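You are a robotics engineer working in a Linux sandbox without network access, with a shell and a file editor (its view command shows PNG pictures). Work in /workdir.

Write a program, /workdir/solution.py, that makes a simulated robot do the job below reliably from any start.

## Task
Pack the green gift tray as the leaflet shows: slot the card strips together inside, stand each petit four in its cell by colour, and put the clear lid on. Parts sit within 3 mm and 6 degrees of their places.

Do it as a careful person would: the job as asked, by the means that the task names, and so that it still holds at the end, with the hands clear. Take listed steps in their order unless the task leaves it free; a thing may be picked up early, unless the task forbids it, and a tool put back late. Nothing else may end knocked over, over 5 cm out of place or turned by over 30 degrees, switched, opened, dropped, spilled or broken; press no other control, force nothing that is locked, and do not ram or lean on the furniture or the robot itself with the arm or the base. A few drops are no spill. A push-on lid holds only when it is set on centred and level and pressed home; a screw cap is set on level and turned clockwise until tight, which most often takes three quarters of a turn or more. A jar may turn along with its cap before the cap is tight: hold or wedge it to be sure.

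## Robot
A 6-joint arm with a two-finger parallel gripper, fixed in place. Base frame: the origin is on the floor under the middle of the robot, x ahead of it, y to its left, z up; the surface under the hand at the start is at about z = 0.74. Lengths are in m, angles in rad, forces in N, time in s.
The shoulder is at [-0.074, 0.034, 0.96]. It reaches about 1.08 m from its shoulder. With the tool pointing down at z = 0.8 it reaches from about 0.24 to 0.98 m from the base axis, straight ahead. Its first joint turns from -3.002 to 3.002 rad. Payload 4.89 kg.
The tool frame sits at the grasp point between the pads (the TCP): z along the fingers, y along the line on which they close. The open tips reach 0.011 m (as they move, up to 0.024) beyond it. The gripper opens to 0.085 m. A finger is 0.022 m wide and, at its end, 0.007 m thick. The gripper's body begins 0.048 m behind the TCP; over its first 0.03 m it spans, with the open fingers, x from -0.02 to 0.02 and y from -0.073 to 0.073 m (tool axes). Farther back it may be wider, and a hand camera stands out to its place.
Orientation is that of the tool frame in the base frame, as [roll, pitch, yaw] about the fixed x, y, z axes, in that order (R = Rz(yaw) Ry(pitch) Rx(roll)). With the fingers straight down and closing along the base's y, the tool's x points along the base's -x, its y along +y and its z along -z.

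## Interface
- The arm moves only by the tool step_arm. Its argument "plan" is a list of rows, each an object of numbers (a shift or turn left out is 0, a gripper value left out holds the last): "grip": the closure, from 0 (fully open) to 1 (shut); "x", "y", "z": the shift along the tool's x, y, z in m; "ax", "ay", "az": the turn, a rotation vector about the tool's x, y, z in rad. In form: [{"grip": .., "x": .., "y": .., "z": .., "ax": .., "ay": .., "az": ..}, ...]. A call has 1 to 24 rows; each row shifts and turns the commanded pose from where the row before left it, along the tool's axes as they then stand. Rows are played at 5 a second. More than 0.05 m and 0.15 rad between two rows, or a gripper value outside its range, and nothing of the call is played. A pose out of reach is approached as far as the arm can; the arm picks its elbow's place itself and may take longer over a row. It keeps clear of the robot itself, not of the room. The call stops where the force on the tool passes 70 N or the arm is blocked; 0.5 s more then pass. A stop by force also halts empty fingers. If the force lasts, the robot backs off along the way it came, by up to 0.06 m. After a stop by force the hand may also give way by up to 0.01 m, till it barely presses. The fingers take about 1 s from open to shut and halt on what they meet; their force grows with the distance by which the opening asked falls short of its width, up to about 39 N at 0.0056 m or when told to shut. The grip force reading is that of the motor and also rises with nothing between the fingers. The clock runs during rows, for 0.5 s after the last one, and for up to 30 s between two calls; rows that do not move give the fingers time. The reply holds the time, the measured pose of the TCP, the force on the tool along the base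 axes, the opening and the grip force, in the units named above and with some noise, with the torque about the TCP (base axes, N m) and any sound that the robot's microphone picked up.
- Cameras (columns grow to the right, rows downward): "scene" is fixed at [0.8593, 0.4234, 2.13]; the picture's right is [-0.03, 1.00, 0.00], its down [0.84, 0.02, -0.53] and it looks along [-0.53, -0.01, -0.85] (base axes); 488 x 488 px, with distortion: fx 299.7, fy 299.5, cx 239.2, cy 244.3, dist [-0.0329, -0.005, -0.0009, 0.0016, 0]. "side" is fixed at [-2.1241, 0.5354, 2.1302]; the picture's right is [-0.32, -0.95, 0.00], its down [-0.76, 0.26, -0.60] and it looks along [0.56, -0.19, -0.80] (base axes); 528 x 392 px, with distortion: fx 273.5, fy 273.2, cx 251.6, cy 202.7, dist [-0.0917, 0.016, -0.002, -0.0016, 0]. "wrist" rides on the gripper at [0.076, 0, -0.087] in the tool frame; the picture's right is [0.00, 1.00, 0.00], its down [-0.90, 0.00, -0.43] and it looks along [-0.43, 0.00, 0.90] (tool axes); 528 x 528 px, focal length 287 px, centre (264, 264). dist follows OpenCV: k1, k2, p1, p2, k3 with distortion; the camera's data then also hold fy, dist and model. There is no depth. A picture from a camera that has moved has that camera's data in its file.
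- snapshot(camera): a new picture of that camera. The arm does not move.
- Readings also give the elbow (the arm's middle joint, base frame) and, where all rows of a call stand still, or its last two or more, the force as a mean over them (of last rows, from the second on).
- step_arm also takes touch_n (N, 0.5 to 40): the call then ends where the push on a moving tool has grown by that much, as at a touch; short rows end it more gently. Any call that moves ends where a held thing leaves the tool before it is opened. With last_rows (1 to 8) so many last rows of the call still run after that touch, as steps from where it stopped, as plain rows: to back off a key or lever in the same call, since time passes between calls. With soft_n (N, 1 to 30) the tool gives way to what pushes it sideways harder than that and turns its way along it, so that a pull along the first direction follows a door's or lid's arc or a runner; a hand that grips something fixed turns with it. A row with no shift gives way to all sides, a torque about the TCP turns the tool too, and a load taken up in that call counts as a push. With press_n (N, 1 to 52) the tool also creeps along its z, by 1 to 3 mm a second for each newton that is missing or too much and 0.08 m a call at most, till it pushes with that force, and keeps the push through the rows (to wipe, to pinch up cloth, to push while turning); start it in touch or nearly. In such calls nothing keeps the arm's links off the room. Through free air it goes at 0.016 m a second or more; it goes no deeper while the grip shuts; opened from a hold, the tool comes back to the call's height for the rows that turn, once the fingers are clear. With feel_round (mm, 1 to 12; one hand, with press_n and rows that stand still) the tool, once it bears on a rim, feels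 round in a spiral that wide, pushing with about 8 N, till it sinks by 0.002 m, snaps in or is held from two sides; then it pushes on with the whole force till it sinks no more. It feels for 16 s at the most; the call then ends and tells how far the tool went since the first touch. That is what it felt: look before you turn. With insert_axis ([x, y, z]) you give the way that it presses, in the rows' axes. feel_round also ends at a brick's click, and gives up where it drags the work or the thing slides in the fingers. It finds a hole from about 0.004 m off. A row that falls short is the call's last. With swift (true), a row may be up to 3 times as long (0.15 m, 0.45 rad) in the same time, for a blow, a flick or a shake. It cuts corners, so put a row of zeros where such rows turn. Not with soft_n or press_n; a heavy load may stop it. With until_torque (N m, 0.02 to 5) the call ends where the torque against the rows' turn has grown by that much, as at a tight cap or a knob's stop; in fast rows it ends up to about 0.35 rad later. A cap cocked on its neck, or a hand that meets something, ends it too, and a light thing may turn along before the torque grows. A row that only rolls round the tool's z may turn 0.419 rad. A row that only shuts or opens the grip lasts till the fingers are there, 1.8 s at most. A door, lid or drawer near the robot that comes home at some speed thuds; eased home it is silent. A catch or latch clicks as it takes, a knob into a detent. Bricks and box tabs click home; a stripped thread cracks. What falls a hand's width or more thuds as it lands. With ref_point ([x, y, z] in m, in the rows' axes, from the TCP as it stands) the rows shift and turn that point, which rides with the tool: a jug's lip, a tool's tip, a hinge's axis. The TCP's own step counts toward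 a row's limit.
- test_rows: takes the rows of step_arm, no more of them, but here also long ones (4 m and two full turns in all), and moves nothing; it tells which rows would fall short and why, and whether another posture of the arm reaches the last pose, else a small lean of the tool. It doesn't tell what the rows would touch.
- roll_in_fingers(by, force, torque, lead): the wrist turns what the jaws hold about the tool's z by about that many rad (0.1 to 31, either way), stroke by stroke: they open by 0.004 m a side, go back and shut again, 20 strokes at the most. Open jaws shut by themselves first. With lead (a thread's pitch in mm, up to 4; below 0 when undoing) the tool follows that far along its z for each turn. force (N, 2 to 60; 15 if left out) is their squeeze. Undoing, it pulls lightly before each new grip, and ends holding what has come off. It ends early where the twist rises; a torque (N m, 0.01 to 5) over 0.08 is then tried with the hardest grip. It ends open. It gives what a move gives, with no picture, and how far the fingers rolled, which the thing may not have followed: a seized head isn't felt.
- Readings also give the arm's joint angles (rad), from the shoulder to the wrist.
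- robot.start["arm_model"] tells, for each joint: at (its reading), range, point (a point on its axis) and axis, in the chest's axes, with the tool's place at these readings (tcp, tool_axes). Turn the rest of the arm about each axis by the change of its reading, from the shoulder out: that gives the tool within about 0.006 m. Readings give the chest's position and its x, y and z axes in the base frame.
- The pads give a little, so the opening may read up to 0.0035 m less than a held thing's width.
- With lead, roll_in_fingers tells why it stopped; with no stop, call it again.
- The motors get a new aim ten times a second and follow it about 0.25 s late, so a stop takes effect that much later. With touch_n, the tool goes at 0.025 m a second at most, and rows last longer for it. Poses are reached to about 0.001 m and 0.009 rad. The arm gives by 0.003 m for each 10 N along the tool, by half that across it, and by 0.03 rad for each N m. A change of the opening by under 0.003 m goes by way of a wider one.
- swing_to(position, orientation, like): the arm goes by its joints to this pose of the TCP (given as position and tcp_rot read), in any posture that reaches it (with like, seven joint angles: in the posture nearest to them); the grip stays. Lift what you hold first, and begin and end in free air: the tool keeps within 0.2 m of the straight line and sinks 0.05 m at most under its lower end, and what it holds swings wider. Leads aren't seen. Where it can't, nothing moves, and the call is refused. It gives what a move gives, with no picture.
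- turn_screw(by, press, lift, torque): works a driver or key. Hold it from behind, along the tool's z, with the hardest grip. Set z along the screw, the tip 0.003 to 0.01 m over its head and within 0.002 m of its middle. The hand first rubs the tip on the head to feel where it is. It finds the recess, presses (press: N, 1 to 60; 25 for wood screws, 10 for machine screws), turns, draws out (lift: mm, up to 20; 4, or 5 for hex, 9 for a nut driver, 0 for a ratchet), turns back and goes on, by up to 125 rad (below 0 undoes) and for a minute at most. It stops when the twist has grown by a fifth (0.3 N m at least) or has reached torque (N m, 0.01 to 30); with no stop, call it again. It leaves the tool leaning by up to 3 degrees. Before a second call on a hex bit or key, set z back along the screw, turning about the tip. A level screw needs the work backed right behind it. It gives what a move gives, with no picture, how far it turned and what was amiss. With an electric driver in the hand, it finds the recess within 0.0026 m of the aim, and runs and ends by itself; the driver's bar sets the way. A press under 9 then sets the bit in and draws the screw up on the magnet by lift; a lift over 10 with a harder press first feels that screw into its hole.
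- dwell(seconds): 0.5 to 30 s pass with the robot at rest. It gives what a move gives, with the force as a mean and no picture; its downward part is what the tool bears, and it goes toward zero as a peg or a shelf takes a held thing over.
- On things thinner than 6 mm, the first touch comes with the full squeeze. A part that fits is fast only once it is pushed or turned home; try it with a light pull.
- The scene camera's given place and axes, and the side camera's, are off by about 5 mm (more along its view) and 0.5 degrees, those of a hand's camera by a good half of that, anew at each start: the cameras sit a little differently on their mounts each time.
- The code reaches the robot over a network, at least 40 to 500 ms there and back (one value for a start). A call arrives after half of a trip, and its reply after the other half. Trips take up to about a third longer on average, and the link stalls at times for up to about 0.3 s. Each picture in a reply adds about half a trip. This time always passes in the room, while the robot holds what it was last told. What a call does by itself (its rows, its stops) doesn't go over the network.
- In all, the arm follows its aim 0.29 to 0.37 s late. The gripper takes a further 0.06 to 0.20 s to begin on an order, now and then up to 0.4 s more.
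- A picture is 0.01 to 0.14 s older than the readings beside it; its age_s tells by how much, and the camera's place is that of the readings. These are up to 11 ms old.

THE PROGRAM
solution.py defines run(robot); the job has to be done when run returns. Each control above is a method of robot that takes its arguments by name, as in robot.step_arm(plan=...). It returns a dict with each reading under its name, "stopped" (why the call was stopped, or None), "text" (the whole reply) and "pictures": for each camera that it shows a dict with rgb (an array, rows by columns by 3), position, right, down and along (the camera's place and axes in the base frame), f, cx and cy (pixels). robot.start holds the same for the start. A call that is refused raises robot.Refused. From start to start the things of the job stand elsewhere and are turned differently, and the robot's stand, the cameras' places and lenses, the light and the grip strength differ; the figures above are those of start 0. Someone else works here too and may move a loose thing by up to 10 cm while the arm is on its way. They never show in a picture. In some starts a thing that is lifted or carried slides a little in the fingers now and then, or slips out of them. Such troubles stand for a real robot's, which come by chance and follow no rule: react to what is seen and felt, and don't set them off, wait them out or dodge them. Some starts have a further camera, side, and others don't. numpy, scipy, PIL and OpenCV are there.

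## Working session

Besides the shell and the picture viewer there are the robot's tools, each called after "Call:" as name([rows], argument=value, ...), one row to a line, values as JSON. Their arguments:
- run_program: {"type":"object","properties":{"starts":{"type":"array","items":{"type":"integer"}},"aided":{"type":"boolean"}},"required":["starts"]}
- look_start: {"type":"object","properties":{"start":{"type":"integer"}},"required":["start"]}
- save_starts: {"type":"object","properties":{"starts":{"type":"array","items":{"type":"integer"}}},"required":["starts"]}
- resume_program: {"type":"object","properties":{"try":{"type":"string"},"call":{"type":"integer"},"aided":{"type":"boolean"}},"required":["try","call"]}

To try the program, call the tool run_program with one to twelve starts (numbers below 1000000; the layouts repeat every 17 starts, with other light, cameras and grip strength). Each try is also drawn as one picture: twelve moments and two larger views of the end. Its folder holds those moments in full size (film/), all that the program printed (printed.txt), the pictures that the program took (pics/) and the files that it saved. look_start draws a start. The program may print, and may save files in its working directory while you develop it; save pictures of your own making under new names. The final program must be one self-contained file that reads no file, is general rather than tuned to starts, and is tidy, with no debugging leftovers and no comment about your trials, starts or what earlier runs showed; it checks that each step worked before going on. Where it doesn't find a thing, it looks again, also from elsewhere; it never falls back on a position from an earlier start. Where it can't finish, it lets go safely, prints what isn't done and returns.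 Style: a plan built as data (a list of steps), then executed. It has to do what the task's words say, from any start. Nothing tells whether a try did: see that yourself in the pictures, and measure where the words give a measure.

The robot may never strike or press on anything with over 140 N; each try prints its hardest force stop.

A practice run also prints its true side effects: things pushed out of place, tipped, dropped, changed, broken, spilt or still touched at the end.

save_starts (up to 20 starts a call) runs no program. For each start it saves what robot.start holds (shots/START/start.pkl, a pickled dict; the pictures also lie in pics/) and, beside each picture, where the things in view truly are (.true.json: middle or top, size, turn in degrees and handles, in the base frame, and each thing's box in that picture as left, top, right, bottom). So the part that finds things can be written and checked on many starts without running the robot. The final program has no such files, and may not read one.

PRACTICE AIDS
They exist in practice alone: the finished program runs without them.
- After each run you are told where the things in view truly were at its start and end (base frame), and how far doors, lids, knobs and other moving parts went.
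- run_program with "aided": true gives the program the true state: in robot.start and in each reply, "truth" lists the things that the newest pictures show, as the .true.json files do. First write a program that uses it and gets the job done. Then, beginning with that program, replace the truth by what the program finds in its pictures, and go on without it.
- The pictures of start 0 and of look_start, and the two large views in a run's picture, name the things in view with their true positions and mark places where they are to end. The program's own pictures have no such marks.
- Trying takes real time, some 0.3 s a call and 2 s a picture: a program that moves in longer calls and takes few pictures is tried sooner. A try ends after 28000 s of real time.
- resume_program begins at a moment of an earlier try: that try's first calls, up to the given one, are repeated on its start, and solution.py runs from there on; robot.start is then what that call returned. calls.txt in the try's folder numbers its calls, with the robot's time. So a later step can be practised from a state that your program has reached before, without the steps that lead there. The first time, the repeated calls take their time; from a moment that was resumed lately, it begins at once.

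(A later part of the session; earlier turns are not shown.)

View /workdir/v/a.png

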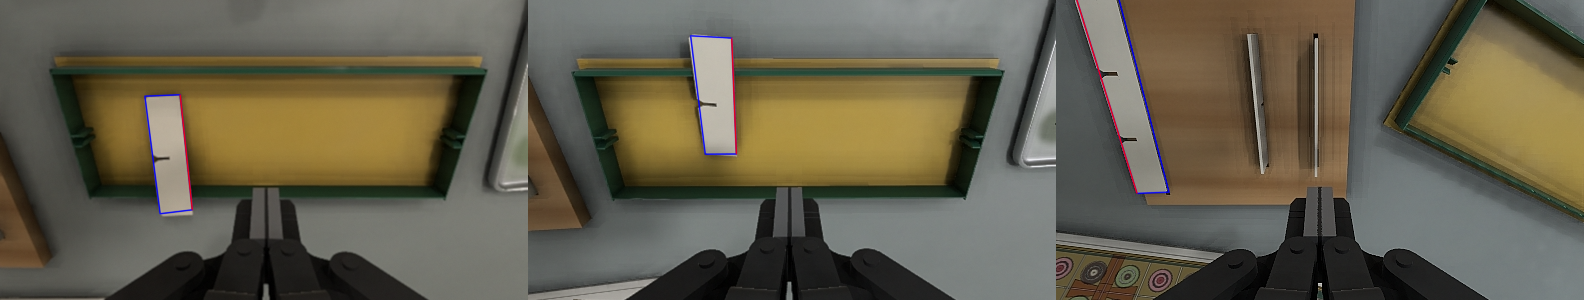

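```bash
cd /workdir && ls && wc -l src/* && cat src/a_core.py
```

```text
build.sh
dev
dev_mont.py
lg.py
pics
pv.py
runs
shots
solution.py
src
start0
v
  336 src/a_core.py
   92 src/b_fallen.py
  194 src/b_find.py
  101 src/c_arm.py
  252 src/d_job.py
   33 src/z_dev.py
 1008 total
"""Pack the gift tray as the leaflet shows: card strips, petits fours by colour, lid.

A "place" is an array [x, y, z, yaw] in the base frame. Lengths are in m, angles in rad.
"""
from functools import cached_property, lru_cache

import cv2
import numpy as np
from scipy.ndimage import gaussian_filter1d, map_coordinates
from scipy.spatial.transform import Rotation

TABLE = 0.74
QUARTER = np.pi / 2
LEVEL = np.eye(4)[:, [0, 1, 3]]       # turns (x, y, yaw) into a change of place

# The hand: the camera's place and its right, down and along axes (columns) in the tool frame.
CAMERA_AT = np.array([0.0763, 0.0, -0.0866])
CAMERA_AXES = np.array([[0.0, -0.9025, -0.4307], [1.0, 0.0, 0.0], [0.0, -0.4307, 0.9025]])
FULL_OPENING = 0.085

# The tray: half its inner length and width, and the outline of a wall's cross-section
# as (distance from the inner face, height over the table).
TRAY_HALF = np.array([0.144, 0.048])
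WALL = np.array([[0.0, 4.3], [0.0, 23.8], [1.0, 23.8], [2.9, 21.0], [2.9, 4.3]]) / 1000
FLOOR = 0.004
CELL = 0.048

STRIP_LENGTH = {"long": 0.287, "short": 0.095}
STRIP_HEIGHT = 0.026
RACK_HALF = (0.15, 0.08)
RACK_TOP = 0.032                      # a racked strip's upper edge over the table

CAKE_WIDTH = 0.033
RING_RADIUS = 0.00945                 # the piped ring on a petit four
RING_HEIGHT = 0.031

LID_HALF = np.array([0.151, 0.055])
RIBBON_HALF = (0.009, 0.0533)         # the band across the lid's top, along and across the lid
RIBBON_HEIGHT = 0.0434

# The leaflet: the colours along each row of cells, by the row's y in the tray.
LEAFLET = {0.02425: ("green", "pink", "brown", "green", "pink", "brown"),
           -0.02425: ("brown", "pink", "green", "brown", "pink", "green")}

TABLE_MIDDLE = (0.35, 0.35)
TRAVEL_HEIGHT = 0.87

# Views of the tray for checking the camera: (ahead of its middle, height, quarter turns, pitch).
CALIBRATION_VIEWS = [(0.09, 0.82, -1, 0), (0, 0.91, -1, 0), (0, 1.05, 0, 0), (-0.1, 0.87, 0, 0.35),
                     (0.02, 0.88, 0, -0.35), (0, 0.91, 1, 0), (0.09, 0.82, 1, 0)]


class Trouble(Exception):
    """A step did not work out."""


# ---------------------------------------------------------------- geometry

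def heading(point):
    return np.arctan2(point[1], point[0])


def nearest_turn(angle, to, period=np.pi):
    """The angle that equals `angle` up to whole periods and is closest to `to`."""
    return to + (angle - to + period / 2) % period - period / 2


def to_base(place, points):
    points = np.asarray(points, float)
    return points @ Rotation.from_euler("z", place[3]).as_matrix().T + place[:3]


def to_local(place, points):
    return (np.asarray(points, float) - place[:3]) @ Rotation.from_euler("z", place[3]).as_matrix()


def apart(a, b):
    return float(np.hypot(a[0] - b[0], a[1] - b[1]))


def tool_axes(yaw, pitch=0.0, roll=0.0):
    """Fingers down, the camera looking toward `yaw`; pitch tips the fingers that way."""
    return Rotation.from_euler("ZYX", [yaw, -pitch, roll]).as_matrix() @ np.diag([-1.0, 1.0, -1.0])


def tip_reach(opening):
    """How far the fingertips stand beyond the TCP."""
    return 0.024 - 0.013 * (opening / FULL_OPENING) ** 2.7


# ---------------------------------------------------------------- pictures

@lru_cache(maxsize=None)
def clear_of_hand(opening_mm, size, focal):
    """1 for the pixels that the gripper does not cover at this opening."""
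    half, tip = opening_mm / 2000, tip_reach(opening_mm / 1000)
    pad = [(x, y, z) for x in (-0.012, 0.012) for y, z in (
        (half - 0.0005, tip + 0.001), (half + 0.0085, tip + 0.001),
        (half + 0.016, tip - 0.02), (half - 0.0005, tip - 0.04))]
    link = [(x, y, z) for x in (-0.021, 0.021) for y, z in (
        (half + 0.002, tip - 0.04), (half + 0.03, tip - 0.038),
        (half + 0.002, -0.06), (0.075, -0.06))]
    clear = np.ones((size, size), np.uint8)
    clear[int(0.89 * size):] = 0
    for part in (pad, link):
        for side in (-1, 1):
            q = (np.array(part) * [1, side, 1] - CAMERA_AT) @ CAMERA_AXES
            outline = size / 2 + focal * q[:, :2] / q[:, 2:]
            cv2.fillConvexPoly(clear, cv2.convexHull(outline.astype(np.int32)), 0)
    clear[:3] = clear[:, :3] = clear[:, -3:] = 0
    return clear.astype(np.float32)


def sample(image, pixels):
    return map_coordinates(image, [pixels[..., 1], pixels[..., 0]], order=1, mode="nearest")


class View:
    """One picture of the wrist camera, with the camera's and the tool's pose."""

    def __init__(self, picture, opening, offset, mount):
        self.rgb = picture["rgb"].astype(np.float32)
        self.focal = picture["f"]
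        self.middle = np.array([picture["cx"], picture["cy"]]) - 0.5
        self.given_axes = Rotation.from_matrix(
            np.stack([picture["right"], picture["down"], picture["along"]], 1)).as_matrix()
        self.given_at = np.array(picture["position"]) - offset
        self.tool = self.given_axes @ CAMERA_AXES.T
        self.tcp = self.given_at - self.tool @ CAMERA_AT
        self.clear = clear_of_hand(round(opening * 1000), len(self.rgb), self.focal)
        self.set_mount(mount)

    def set_mount(self, mount):
        """Correct the camera's pose by its shift and turn on the mount."""
        self.at = self.given_at + self.given_axes @ mount[:3]
        self.axes = self.given_axes @ Rotation.from_rotvec(mount[3:]).as_matrix()

    def project(self, points):
        q = (points - self.at) @ self.axes
        return self.middle + self.focal * q[..., :2] / np.maximum(q[..., 2:], 1e-3)

    def sees(self, pixels):
        return sample(self.clear, pixels) > 0.99

    def from_above(self, image, place, half, step):
        """`image` on the level plane through `place` (columns along its x), and where it is seen."""
        x, y = (np.arange(-n, n + 1) * step for n in np.round(np.divide(half, step)).astype(int))
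        grid = np.stack([*np.meshgrid(x, y), np.zeros((len(y), len(x)))], -1)
        pixels = self.project(to_base(place, grid)).astype(np.float32)
        seen = cv2.remap(self.clear, pixels, None, cv2.INTER_LINEAR) > 0.99
        return cv2.remap(image, pixels, None, cv2.INTER_LINEAR), seen

    @cached_property
    def tint(self):
        """Log ratios red/green and blue/green, and the green level."""
        r, g, b = np.moveaxis(cv2.GaussianBlur(self.rgb, (0, 0), 0.8) + 2, -1, 0)
        return np.log(r / g), np.log(b / g), g

    @cached_property
    def against_table(self):
        """The tint relative to the grey table top."""
        r, b, g = self.tint
        grey = (np.abs(r) < 0.13) & (np.abs(b) < 0.16) & (g > 55) & (self.clear > 0)
        if grey.mean() < 0.01:
            return r, b, g / 120
        return r - np.median(r[grey]), b - np.median(b[grey]), g / np.median(g[grey])

    def mask(self, colour):
        if colour in SHADES:
            return SHADES[colour](*self.against_table).astype(np.float32)
        return COLOURS[colour](*self.tint).astype(np.float32)


COLOURS = {
    "gold": lambda r, b, g: (b < -0.55) & (r > 0.04) & (r < -0.42 * b) & (g > 35),
    "wall": lambda r, b, g: (r < -0.28) & (b < -0.2),
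    "wood": lambda r, b, g: (b < -0.24) & (r > -0.43 * b) & (r < -0.95 * b) & (g > 40),
    "red": lambda r, b, g: (r > 0.75) & (b < 0.4),
    "pink": lambda r, b, g: (r > 0.22) & (b > -0.03) & (g > 30),
    "green": lambda r, b, g: (r < -0.03) & (r > -0.42) & (b < -0.3) & (b < 1.5 * r) & (g > 45),
}
SHADES = {
    "card": lambda r, b, g: (r - b > 0.09) & (r - b < 0.5) & (r > 0.02) & (r < 0.22) & (b < 0) & (g > 0.6),
    "brown": lambda r, b, g: (r > 0.15) & (r < 0.8) & (b > -0.75 * r) & (b < 0.1) & (g < 0.7),
}


def edge_search(image, pixels, normals, reach):
    """Distance along each normal to the steepest rise within `reach` pixels, and its slope."""
    along = np.arange(-reach - 2, reach + 2.01, 0.5)
    across = normals[:, ::-1] * [-1, 1]
    probe = (pixels[:, None, None] + normals[:, None, None] * along[:, None, None]
             + across[:, None, None] * np.arange(-2, 3)[:, None])
    slope = 2 * gaussian_filter1d(sample(image, probe).mean(2), 1.2, axis=1, order=1)
    rows, k = np.arange(len(pixels)), np.argmax(slope[:, 4:-4], 1) + 4
    before, peak, after = slope[rows, k - 1], slope[rows, k], slope[rows, k + 1]
    shift = 0.5 * (before - after) / np.minimum(before - 2 * peak + after, -1e-9)
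    return along[k] + 0.5 * np.clip(shift, -1, 1), peak * (peak >= np.maximum(before, after))


class Edges:
    """Those points of a model's outline at `place` that are found as edges in a picture."""

    def __init__(self, view, image, place, points, tangents, rising, reach):
        pixels, ahead, bright = (view.project(to_base(place, points + 1e-3 * way))
                                 for way in (0, tangents, rising))
        normals = (ahead - pixels)[:, ::-1] * [-1, 1]
        normals /= np.linalg.norm(normals, axis=1, keepdims=True)
        normals *= np.sign(((bright - pixels) * normals).sum(1, keepdims=True))
        shift, slope = edge_search(image, pixels, normals, reach)
        found = pixels + normals * shift[:, None]
        seen = view.sees(pixels) & view.sees(found + 3 * normals) & view.sees(found - 3 * normals)
        good = seen & (slope > 3)
        self.seen = seen.sum()
        self.points, self.found, self.normals = points[good], found[good], normals[good]

    def misfit(self, view, place, points=None):
        """Pixels between the found edges and those of the model at `place`."""
        pixels = view.project(to_base(place, self.points if points is None else points))
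        return ((pixels - self.found) * self.normals).sum(1)


def solve(errors, state, scale, expected, spread):
    """Least squares that discounts errors above `scale`, with a prior on the state."""
    prior = 1 / np.asarray(spread, float) ** 2
    for round_ in range(7):
        now = errors(state)
        slopes = np.stack([errors(state + 1e-6 * e) - now for e in np.eye(len(state))], 1) / 1e-6
        weighted = slopes.T / (1 + (now / (scale * max(4 - round_, 1))) ** 2)
        state = state - np.linalg.solve(weighted @ slopes + np.diag(prior),
                                        weighted @ now + prior * (state - expected))
    return state


def mosaic(views, layer, place, half, step):
    """The mean of layer(view) over the views, seen from above; 0 where no view shows it."""
    total = count = 0
    for view in views:
        image, seen = view.from_above(layer(view), place, half, step)
        total, count = total + image * seen, count + seen
    return (total / np.maximum(count, 1)).astype(np.float32)


def best_match(layers, shapes, size, centre, step, yaws):
    """The place at which shapes(x, y), one weight map for each layer, score highest."""
    n = int(size / step)
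    x, y = np.meshgrid(*[np.arange(-n, n + 1) * step] * 2)
    best = (-np.inf, None)
    for yaw in yaws:
        c, s = np.cos(yaw), np.sin(yaw)
        score = sum(cv2.filter2D(layer, -1, weights.astype(np.float32), borderType=cv2.BORDER_CONSTANT)
                    for layer, weights in zip(layers, shapes(c * x + s * y, c * y - s * x)))
        _, top, _, cell = cv2.minMaxLoc(score)
        if top > best[0]:
            shift = (np.array(cell) - np.array(score.shape[::-1]) // 2) * step
            best = (top, np.array([*(centre[:2] + shift), centre[2], yaw]))
    return best


def box(x, y, half_x, half_y):
    return (np.abs(x) <= half_x) & (np.abs(y) <= half_y)


def share(region):
    return region / region.sum()


# ---------------------------------------------------------------- the tray

def tray_shapes(x, y):
    inside, wall, around = (box(x, y, *TRAY_HALF + grow) for grow in (-0.002, 0.008, 0.035))
    beyond = share(around & ~box(x, y, *TRAY_HALF + 0.015))
    return share(inside) - beyond, share(wall & ~box(x, y, *TRAY_HALF - 0.006)) - beyond


def find_tray(views, centre, half):
    """The tray's rough place from its gold floor within green walls, or None."""
    plane, step = np.array([centre[0], centre[1], TABLE + 0.01, 0.0]), 0.004
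    layers = [mosaic(views, lambda v: v.mask(colour), plane, (half, half), step)
              for colour in ("gold", "wall")]
    score, place = best_match(layers, tray_shapes, 0.2, plane, step, np.radians(np.arange(0, 180, 3)))
    place[2:] = TABLE, nearest_turn(place[3], heading(place) - QUARTER)
    return place if score > 0.35 else None


def tray_edges(view, tray):
    """Points on the walls' outlines as this view sees them, their tangents and bright sides."""
    eye = to_local(tray, view.at)
    points, tangents, rising = [], [], []
    for axis, spots in ((0, np.r_[-36:-13:2, 14:37:2] / 1000), (1, np.linspace(-0.13, 0.13, 40))):
        normal, tangent = np.eye(3)[axis], np.eye(3)[1 - axis]
        for side in (-1, 1):
            bearing = (WALL[:, 0] + TRAY_HALF[axis] - side * eye[axis]) / (eye[2] - WALL[:, 1])
            for outward, corner in ((1, WALL[bearing.argmax()]), (-1, WALL[bearing.argmin()])):
                start = normal * side * (TRAY_HALF[axis] + corner[0]) + [0, 0, corner[1]]
                points += [start + spot * tangent for spot in spots]
                tangents += [tangent] * len(spots)
                rising += [normal * side * outward] * len(spots)
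    return np.array(points), np.array(tangents), np.array(rising)


def match_tray(view, tray, reach):
    contrast = view.rgb[..., 0] - 0.55 * view.rgb[..., 1]
    return Edges(view, contrast, tray, *tray_edges(view, tray), reach)


def fit_tray(view, tray):
    """The tray's exact place from one view and a rough place, or None."""
    tray = tray.copy()
    for reach in (10, 6, 3, 2):
        edges = match_tray(view, tray, reach)
        if len(edges.points) < 40:
            return None
        tray += LEVEL @ solve(lambda q: edges.misfit(view, tray + LEVEL @ q), np.zeros(3), reach / 5,
                              0.0, [0.01, 0.01, 0.1])
    close = edges.points[np.abs(edges.misfit(view, tray)) < 1.2]
    at_ends = np.abs(close[:, 0]) > 0.14
    return tray if len(close) > 0.45 * edges.seen and min(at_ends.sum(), (~at_ends).sum()) >= 14 else None


def fit_mount(views, tray):
    """The camera's error on its mount and the tray's place from views all round, and the worst misfit."""
    def errors(q):
        for view in views:
            view.set_mount(q[:6])
        return [edges.misfit(view, q[6:10]) + q[10] for view, edges in zip(views, matches)]

    state = expected = np.r_[np.zeros(6), tray, 0.0]
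    for reach, height_spread in ((9, 1e-5), (6, 1e-5), (4, 1e-4), (3, 3e-4), (2, 3e-4)):
        for view in views:
            view.set_mount(state[:6])
        matches = [match_tray(view, state[6:10], reach) for view in views]
        state = solve(lambda q: np.concatenate(errors(q)), state, reach / 5,
                      expected, [0.002] * 3 + [0.004] * 3 + [1, 1, height_spread, 1, 0.1])
    worst = max(np.percentile(np.abs(e), 60) if len(e) > 40 else np.inf for e in errors(state))
    return state[:6], state[6:10], worst
```

```bash
cd /workdir && cat src/b_find.py
```

```text
# ---------------------------------------------------------------- the card strips

def rack_shapes(x, y):
    inside = box(x, y, *RACK_HALF)
    return [share(inside) - share(box(x, y, *np.add(RACK_HALF, 0.025)) & ~inside)]


def find_rack(views, centre, half):
    """The rough place of the wooden rack, at the height of its strips' upper edges, or None."""
    plane, step = np.array([centre[0], centre[1], TABLE + 0.015, 0.0]), 0.004
    wood = mosaic(views, lambda v: v.mask("wood"), plane, (half, half), step)
    score, place = best_match([wood], rack_shapes, 0.21, plane, step, np.radians(np.arange(0, 180, 2)))
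    place[2:] = TABLE + RACK_TOP, nearest_turn(place[3], heading(place))
    return place if score > 0.45 else None


def card_lines(view, place, half, step):
    """From above: how much a thin line along x is brighter than both its sides."""
    blue, seen = view.from_above(np.log(view.rgb[..., 2] + 10), place, half, step)
    blue = cv2.GaussianBlur(blue, (0, 0), 0.0005 / step)
    aside = round(0.0035 / step)
    sides = np.maximum(np.roll(blue, aside, 0), np.roll(blue, -aside, 0))
    return (blue - sides) * seen, seen


def find_strips(view, rack):
    """The kinds and rough places of the strips that stand in the rack."""
    step = 0.001
    lines, _ = card_lines(view, rack, np.add(RACK_HALF, (0.025, 0.01)), step)
    bright = (cv2.blur(lines, (7, 1)) > 0.28).astype(np.uint8)
    bright = cv2.morphologyEx(bright, cv2.MORPH_CLOSE, np.ones((1, 21), np.uint8))
    count, labels = cv2.connectedComponents(cv2.dilate(bright, np.ones((2, 1), np.uint8)))
    strips = []
    for label in range(1, count):
        y, x = (np.array(np.nonzero(labels == label)).T - np.array(lines.shape) // 2).T * step
        for kind, length in STRIP_LENGTH.items():
            if abs(np.ptp(x) - length) < 0.15 * length:
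                slope, side = np.polyfit(x, y, 1)
                middle = (x.min() + x.max()) / 2
                centre = to_base(rack, [middle, side + slope * middle, 0])
                strips.append((kind, np.r_[centre, rack[3] + np.arctan(slope)]))
    return strips


def peak(values):
    """The index of the highest value, to a fraction of a step."""
    k = int(np.clip(np.argmax(values), 1, len(values) - 2))
    before, top, after = values[k - 1:k + 2]
    return k + np.clip(0.5 * (before - after) / min(before - 2 * top + after, -1e-9), -1, 1)


def fit_strip(view, strip, kind):
    """A racked strip's exact place from a view along it, or None."""
    strip, half, step = strip.copy(), STRIP_LENGTH[kind] / 2, 0.0005
    for aside in (0.012, 0.007):
        lines, seen = card_lines(view, strip, (half - 0.008, aside), step)
        x = (np.arange(lines.shape[1]) - lines.shape[1] // 2) * step
        spots = np.array([(x[part].mean(), (peak(lines[:, part].mean(1)) - len(lines) // 2) * step)
                          for part in np.array_split(np.arange(len(x)), 10)
                          if lines[:, part].mean(1).max() > 0.18])
        if len(spots) < 7:
            return None
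        side, slope = solve(lambda q: (q[0] + q[1] * spots[:, 0] - spots[:, 1]) / 5e-4,
                            np.array([np.median(spots[:, 1]), 0]), 1, 0.0, [1, 1])
        strip = np.r_[to_base(strip, [0, side, 0]), strip[3] + slope]
    ends = strip_ends(view, strip, half, 0.015)
    if abs(ends[1] - ends[0] - 2 * half) > 0.004:
        return None
    return np.r_[to_base(strip, [np.mean(ends), 0, 0]), strip[3]]


def strip_ends(view, strip, half, leeway):
    """Where the bright upper edge of a strip begins and ends along its x."""
    step, ends = 0.00025, []
    for side in (-1, 1):
        end = np.r_[to_base(strip, [side * half, 0, 0]), strip[3]]
        blue, _ = view.from_above(view.rgb[..., 2], end, (leeway, 0.004), step)
        middle = len(blue) // 2
        line = blue[middle - 2:middle + 3].mean(0) - blue[[0, 1, 2, -3, -2, -1]].mean(0)
        fall = -side * gaussian_filter1d(line, 0.0007 / step, order=1)
        ends.append(side * half + (peak(fall) - len(fall) // 2) * step)
    return ends


# ---------------------------------------------------------------- the petits fours

def colour_patches(views, centre, half):
    """Rough positions of pink and green patches as large as a petit four."""
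    plane, step, spots = np.array([centre[0], centre[1], TABLE + 0.025, 0.0]), 0.003, []
    disc = share(cv2.getStructuringElement(cv2.MORPH_ELLIPSE, (9, 9)).astype(np.float32))
    for colour in ("pink", "green"):
        filled = cv2.filter2D(mosaic(views, lambda v: v.mask(colour) * (1 - v.mask("red")),
                                     plane, (half, half), step), -1, disc)
        spots += [to_base(plane, [*spot, 0]) for spot in summits(filled, 0.65, step)]
    return np.array(spots)


def summits(score, least, step):
    """Local maxima at least 25 mm apart, as (x, y) from the map's middle, the highest first."""
    score, found = score.copy(), []
    while score.max() > least:
        cell = np.unravel_index(score.argmax(), score.shape)
        found.append((np.array(cell) - np.array(score.shape) // 2)[::-1] * step)
        cv2.circle(score, (int(cell[1]), int(cell[0])), round(0.025 / step), -1.0, -1)
    return found


def find_cakes(view, centre, half, height=TABLE + 0.002 + RING_HEIGHT):
    """Upright petits fours by the ring and dot on top: their colours and their rings' positions."""
    plane, step = np.array([centre[0], centre[1], height, 0.0]), 0.001
    radius = np.hypot(*np.mgrid[-13:14, -13:14]) * step
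    disc = share((radius < 0.0132).astype(np.float32))
    pattern = ((radius < 0.0044) | (np.abs(radius - RING_RADIUS) < 0.001)).astype(np.float32)
    pattern = cv2.GaussianBlur(pattern, (0, 0), 1.0)
    pattern = pattern - (pattern * disc).sum()
    pattern *= disc / np.sqrt((pattern ** 2 * disc).sum())

    def mean(image):
        return cv2.filter2D(view.from_above(image, plane, (half, half), step)[0], -1, disc)

    level, seen = view.from_above(np.log(view.rgb[..., 1] + 10), plane, (half, half), step)
    level -= level.mean()
    spread = cv2.filter2D(level ** 2, -1, disc) - cv2.filter2D(level, -1, disc) ** 2
    match = cv2.filter2D(level, -1, pattern) / np.sqrt(np.maximum(spread, 0) + 0.05 ** 2)
    match *= cv2.filter2D(seen.astype(np.float32), -1, disc, borderType=cv2.BORDER_CONSTANT) > 0.97
    pink, green, redness = mean(view.mask("pink")), mean(view.mask("green")), mean(view.tint[0])
    scores = {"pink": -match * (pink > 0.6), "green": -match * (green > 0.35),
              "brown": match * (pink < 0.6) * (green < 0.1) * (redness > 0.0)}
    return [(colour, to_base(plane, [*spot, 0]))
            for colour, score in scores.items() for spot in summits(score, 0.4, step)]


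def fit_ring(views, colour, ring):
    """The exact position of a petit four's ring from close views of it, or None."""
    angle = np.linspace(0, 2 * np.pi, 36, endpoint=False)
    out = np.stack([np.cos(angle), np.sin(angle), 0 * angle], 1)
    tangents = np.cross([0, 0, 1], out)
    model = (np.r_[out * (RING_RADIUS - 0.001), out * (RING_RADIUS + 0.001)],
             np.r_[tangents, tangents], np.r_[out, -out])
    sign, start = 1 if colour == "brown" else -1, ring
    for reach in (3, 3, 2):
        matches = [Edges(v, sign * v.rgb[..., 1], np.r_[ring, 0], *model, reach) for v in views]
        if min(len(edges.points) for edges in matches) < 36:
            return None

        def errors(q):
            return np.concatenate([edges.misfit(v, np.r_[q, 0]) for v, edges in zip(views, matches)])

        ring = solve(errors, ring, 0.7, start, [0.01, 0.01, 0.005])
    return ring if np.median(np.abs(errors(ring))) < 0.8 else None


# ---------------------------------------------------------------- the lid

def ribbon_shapes(x, y):
    cross = box(x, y, RIBBON_HALF[0], RIBBON_HALF[1]) | box(x, y, 0.042, 0.012)
    return [share(cross) - 2 * share(box(x, y, 0.07, 0.075) & ~cross)]


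def find_lid(views, centre, half):
    """Rough places of the clear lid from the cross of its red ribbon and bow, or None."""
    plane, step = np.array([centre[0], centre[1], TABLE + RIBBON_HEIGHT + 0.004, 0.0]), 0.003
    red = mosaic(views, lambda v: v.mask("red"), plane, (half, half), step)
    score, place = best_match([red], ribbon_shapes, 0.105, plane, step, np.radians(np.arange(0, 180, 3)))
    place[2:] = TABLE + RIBBON_HEIGHT, nearest_turn(place[3], heading(place) - QUARTER)
    return place if score > 0.3 else None


def fit_lid(views, lid, height_spread=1e-4):
    """The lid's exact place from the edges of the band across its top, or None."""
    points, tangents, rising = [], [], []
    for side in (-1, 1):
        for y in np.r_[-49:-28:2, 29:50:2] / 1000:
            points.append([side * RIBBON_HALF[0], y, 0])
            tangents.append([0, 1, 0])
            rising.append([-side, 0, 0])
        for x in np.linspace(-0.006, 0.006, 9):
            points.append([x, side * RIBBON_HALF[1], 0])
            tangents.append([1, 0, 0])
            rising.append([0, -side, 0])
    model = [np.array(part, float) for part in (points, tangents, rising)]
    start = lid
    for reach in (8, 5, 3, 2):
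        matches = [Edges(v, v.rgb[..., 0] - v.rgb[..., 1], lid, *model, reach) for v in views]
        if min(len(edges.points) for edges in matches) < 30:
            return None

        def errors(q):
            return np.concatenate([edges.misfit(v, q) for v, edges in zip(views, matches)])

        lid = solve(errors, lid, reach / 5, start, [0.02, 0.02, height_spread, 0.2])
    return lid if np.mean(np.abs(errors(lid)) < 1) * len(errors(lid)) > 45 * len(views) else None
```

```bash
cd /workdir && cat src/b_fallen.py src/c_arm.py src/z_dev.py build.sh
```

```text
# ---------------------------------------------------------------- things in any attitude
# A "body" is (points, normals, labels) on a thing's surface; a "lie" is [x, y, z, yaw, pitch, roll].

def lie_axes(lie):
    return Rotation.from_euler("ZYX", lie[..., 3:]).as_matrix()


def agreement(views, evidence, body, lies):
    """For each lie: the evidence for each point's label, averaged over the body as the views see it."""
    points, normals, labels = body
    axes = lie_axes(lies).transpose(0, 2, 1)
    points, normals = lies[:, None, :3] + points @ axes, normals @ axes
    total = 0
    for view, layers in zip(views, evidence):
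        rays = view.at - points
        facing = np.maximum((rays * normals).sum(-1) / np.linalg.norm(rays, axis=-1), 0)
        column, row = np.clip(view.project(points) + 0.5, 0, len(view.rgb) - 1).astype(int).transpose(2, 0, 1)
        total = total + (facing * layers[labels, row, column]).mean(1)
    return total / len(views)


def evolve(score, states, spread, rounds=14):
    """The best state found by keeping the best ones and scattering ever closer round them."""
    chance = np.random.default_rng(0)
    for round_ in range(rounds):
        scores = np.concatenate([score(part) for part in np.array_split(states, len(states) // 500 + 1)])
        best = states[np.argsort(-scores)[:max(60 - 6 * round_, 10)]]
        brood = np.repeat(best, 600 // len(best), 0)
        states = np.r_[best, brood + chance.normal(size=brood.shape) * spread * 0.8 ** round_]
    return best[0], scores.max()


def scatter(spots, heights, count):
    """Lies of any attitude at the given spots, between two heights."""
    chance = np.random.default_rng(0)
    return np.c_[spots[chance.integers(len(spots), size=count), :2], chance.uniform(*heights, count),
                 Rotation.random(count, random_state=0).as_euler("ZYX")]


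def spots_of(view, layer, centre, reach, size):
    """Positions within reach of the centre where a layer is filled over `size`."""
    plane, step = np.array([centre[0], centre[1], TABLE + 0.018, 0.0]), 0.002
    filled = cv2.blur(mosaic([view], lambda _: layer, plane, (reach, reach), step), (round(size / step),) * 2)
    cells = np.argwhere(filled > 0.6)[:, ::-1] - len(filled) // 2
    return plane[:2] + cells * step


def strip_body(kind):
    """Both faces of a strip (label 0) and a margin round it (label 1); z is toward its upper edge."""
    half, high = STRIP_LENGTH[kind] / 2, STRIP_HEIGHT / 2
    along = np.linspace(-1, 1, 16 if kind == "short" else 24) * (half - 0.001)
    face = [(x, z) for x in along for z in np.linspace(-1, 1, 6) * (high - 0.001)]
    margin = [(x, side * (high + 0.0025)) for x in along for side in (-1, 1)]
    margin += [(side * (half + 0.0025), z) for z in np.linspace(-high, high, 5) for side in (-1, 1)]
    points = np.array([(x, side * 0.001, z) for x, z in face + margin for side in (-1, 1)])
    return points, points * [0, 1000, 0], np.repeat([0] * len(face) + [1] * len(margin), 2)


def card_evidence(view, standing):
    """For and against card in each pixel; nothing where a strip known to be standing is seen."""
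    open_ = view.clear.copy()
    for kind, strip in standing:
        half = STRIP_LENGTH[kind] / 2 + 0.002
        corners = [(x, y, z) for x in (-half, half) for y in (-0.003, 0.003) for z in (0, -STRIP_HEIGHT)]
        cv2.fillConvexPoly(open_, cv2.convexHull(view.project(to_base(strip, corners)).astype(np.int32)), 0)
    card = cv2.GaussianBlur(view.mask("card"), (0, 0), 1.0)
    return np.stack([2 * card - 1, -2 * card]) * open_


def fit_fallen_strip(views, kind, standing, centre, reach):
    """The lie of a strip that is not among the standing ones, or None."""
    evidence = [card_evidence(view, standing) for view in views]
    spots = spots_of(views[0], np.maximum(evidence[0][0], 0), centre, reach, 0.006)
    if not len(spots):
        return None
    lies = scatter(spots, (TABLE, TABLE + 0.045), 12000)
    lies[:, 4] *= 0.3 if kind == "short" else 0.08
    body, turn = strip_body(kind), 0.012 / STRIP_LENGTH[kind]
    lie, score = evolve(lambda q: agreement(views, evidence, body, q), lies,
                        np.array([0.006, 0.006, 0.006, turn, turn, 0.25]), 20)
    log('fallen strip', score)  #DBG
    if score < 0.05:
        return None
    slots = [(x + dx, 0, z) for x in ([0] if kind == "short" else np.arange(-2, 3) * CELL)
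             for dx in np.linspace(-0.003, 0.003, 7) for z in np.linspace(0.003, 0.011, 5)]
    slots = np.array(slots) * [1, 1, -1 if kind == "short" else 1]
    gaps = [sum((1 - sample(view.mask("card"), view.project(lie[:3] + slots * [1, 1, up] @ lie_axes(lie).T))).sum()
                for view in views) for up in (1, -1)]
    log('gaps', gaps)  #DBG
    return lie + [0, 0, 0, 0, 0, np.pi * (gaps[1] > gaps[0])]


# ---------------------------------------------------------------- the arm

def pose_at(position, height, yaw, pitch=0.0, ahead=0.0):
    """A tool pose [x, y, z, yaw, pitch, roll], `ahead` of a position along the tool's heading."""
    return np.array([position[0] + ahead * np.cos(yaw), position[1] + ahead * np.sin(yaw),
                     height, yaw, pitch, 0.0])


def raised(pose, by):
    return pose + [0, 0, by, 0, 0, 0]


class Arm:
    """Moves the tool by absolute poses, grips, and looks through the wrist camera."""

    def __init__(self, robot):
        self.robot, self.reading = robot, robot.start
        self.pivot = np.array(robot.start["arm_model"]["point"][0][:2])
        self.aim = np.zeros(6)
        self.aim = self.pose
        self.offset = (robot.start["pictures"]["wrist"]["position"]
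                       - tool_axes(*self.aim[3:]) @ CAMERA_AT - self.aim[:3])
        self.mount = np.zeros(6)

    @property
    def pose(self):
        axes = Rotation.from_euler("xyz", self.reading["tcp_rot"]).as_matrix() @ tool_axes(0).T
        yaw, pitch, roll = Rotation.from_matrix(axes).as_euler("ZYX")
        return np.array([*self.reading["position"], nearest_turn(yaw, self.aim[3], 2 * np.pi), -pitch, roll])

    @property
    def opening(self):
        return self.reading["gripper_width"]

    def polar(self, point):
        """Distance and bearing from the first joint's axis."""
        return apart(point, self.pivot), heading(np.subtract(point[:2], self.pivot))

    def way_to(self, goal, stride):
        """Poses from the present aim to the goal, swinging round the first joint's axis."""
        start, end = (np.r_[self.polar(pose), pose[2:]] for pose in (self.aim, goal))
        change = end - start
        length = np.linalg.norm(change[:3] * [1, max(start[0], end[0]), 1])
        count = int(np.ceil(max(length / stride, np.abs(change[3:]).sum() / 0.13, 1)))
        return [np.r_[self.pivot + p[0] * np.array([np.cos(p[1]), np.sin(p[1])]), p[2:]]
                for p in np.linspace(start, end, count + 1)[1:]]

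    def follow(self, poses, **options):
        """Play rows through the poses; tells whether the arm got to the last one unstopped."""
        for first in range(0, len(poses), 24):
            rows = []
            for pose in poses[first:first + 24]:
                axes = tool_axes(*self.aim[3:])
                turn = Rotation.from_matrix(axes.T @ tool_axes(*pose[3:])).as_rotvec()
                change = np.r_[(pose[:3] - self.aim[:3]) @ axes, turn]
                rows.append(dict(zip(("x", "y", "z", "ax", "ay", "az"), change.tolist())))
                self.aim = pose
            self.reading = self.robot.step_arm(plan=rows, **options)
            if self.reading["stopped"] or "out of reach" in self.reading["text"]:
                self.aim = self.pose
                return False
        return True

    def move(self, goal, stride=0.04, exact=False):
        """Go through free air to a pose, and correct what is left over."""
        shift, turn = (0.0011, 0.007) if exact else (0.004, 0.02)
        for _ in range(2):
            if not self.follow(self.way_to(goal, stride) + [goal] * 2):
                raise Trouble(f"the arm stopped short ({self.reading['stopped'] or 'out of reach'})")
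            error = self.pose - goal
            off = np.abs(error) > np.repeat([shift, turn], 3)
            if not off.any():
                return
            self.aim = goal + error * off

    def travel(self, goal, stride=0.04, exact=False):
        """Like move, but up first, then across above everything on the table, then down."""
        if apart(self.aim, goal) > 0.02 or abs(self.aim[3] - goal[3]) > 0.1:
            corners = [np.r_[pose[:2], max(pose[2], TRAVEL_HEIGHT), pose[3:]] for pose in (self.aim, goal)]
            for corner in corners:
                if np.abs(corner - self.aim).max() > 0.002 and np.abs(corner - goal).max() > 0.002:
                    self.follow(self.way_to(corner, stride) + [corner])
        self.move(goal, stride, exact)

    def feel(self, height, force, stride=0.003):
        """Go straight down to a height, or till the push grows by `force`; tells whether it did."""
        goal = np.r_[self.aim[:2], height, self.aim[3:]]
        if self.follow(self.way_to(goal, stride), touch_n=force):
            return False
        self.aim = np.r_[goal[:2], self.aim[2], goal[3:]]
        return True

    def grip(self, opening):
        closure = float(np.clip(1 - opening / FULL_OPENING, 0, 1))
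        self.reading = self.robot.step_arm(plan=[{"grip": closure}, {"z": 0.0}, {"z": 0.0}])

    def look(self):
        picture = self.robot.snapshot(camera="wrist")["pictures"]["wrist"]
        return View(picture, self.opening, self.offset, self.mount)


TEST_DEPTH = [0.020, 0.022, 0.024, 0.026, 0.023, 0.025]


def mm(v):
    return None if v is None else np.round(np.asarray(v, float) * 1000, 1).tolist()


def log(*a):
    with open('log.txt', 'a') as f:
        print(*a, file=f)


class Recorder:
    def __init__(s, robot):
        s.r, s.start, s.n, s.Refused = robot, robot.start, 0, robot.Refused
        import pickle
        pickle.dump({k: v for k, v in robot.start.items() if k != 'pictures'}, open('start.pkl', 'wb'))

    def __getattr__(s, name):
        def call(**k):
            s.n += 1
            r = getattr(s.r, name)(**k)
            if name == 'snapshot':
                log('  #%d pic' % s.n)
            elif 'position' in r:
                extra = r['text'].split('\n')
                extra = [l for l in extra if not any(l.startswith(x) for x in ('clock', 'position', 'tcp_rot', 'force', 'torque', 'gripper_width', 'grasp_force', 'joint angles', 'elbow', 'chest', 'joints allow'))]
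                o = {a: b for a, b in k.items() if a != 'plan'}
                log('  #%d t%.1f n%d' % (s.n, r['clock'], len(k.get('plan', []))), o or '', mm(r['position']), r['tcp_rot'], 'F', r['force'], 'T', r['torque'], 'w', r['gripper_width'], r['grasp_force'], ' '.join(extra)[:200])
            return r
        return call
#!/bin/bash
# dev build by default; "final" strips the logging
cd /workdir
if [ "$1" = final ]; then cat src/[a-y]_*.py | grep -v '#DBG' > solution.py; else cat src/*.py > solution.py; fi
python3 -m py_compile solution.py && wc -l solution.py; rm -rf __pycache__
```

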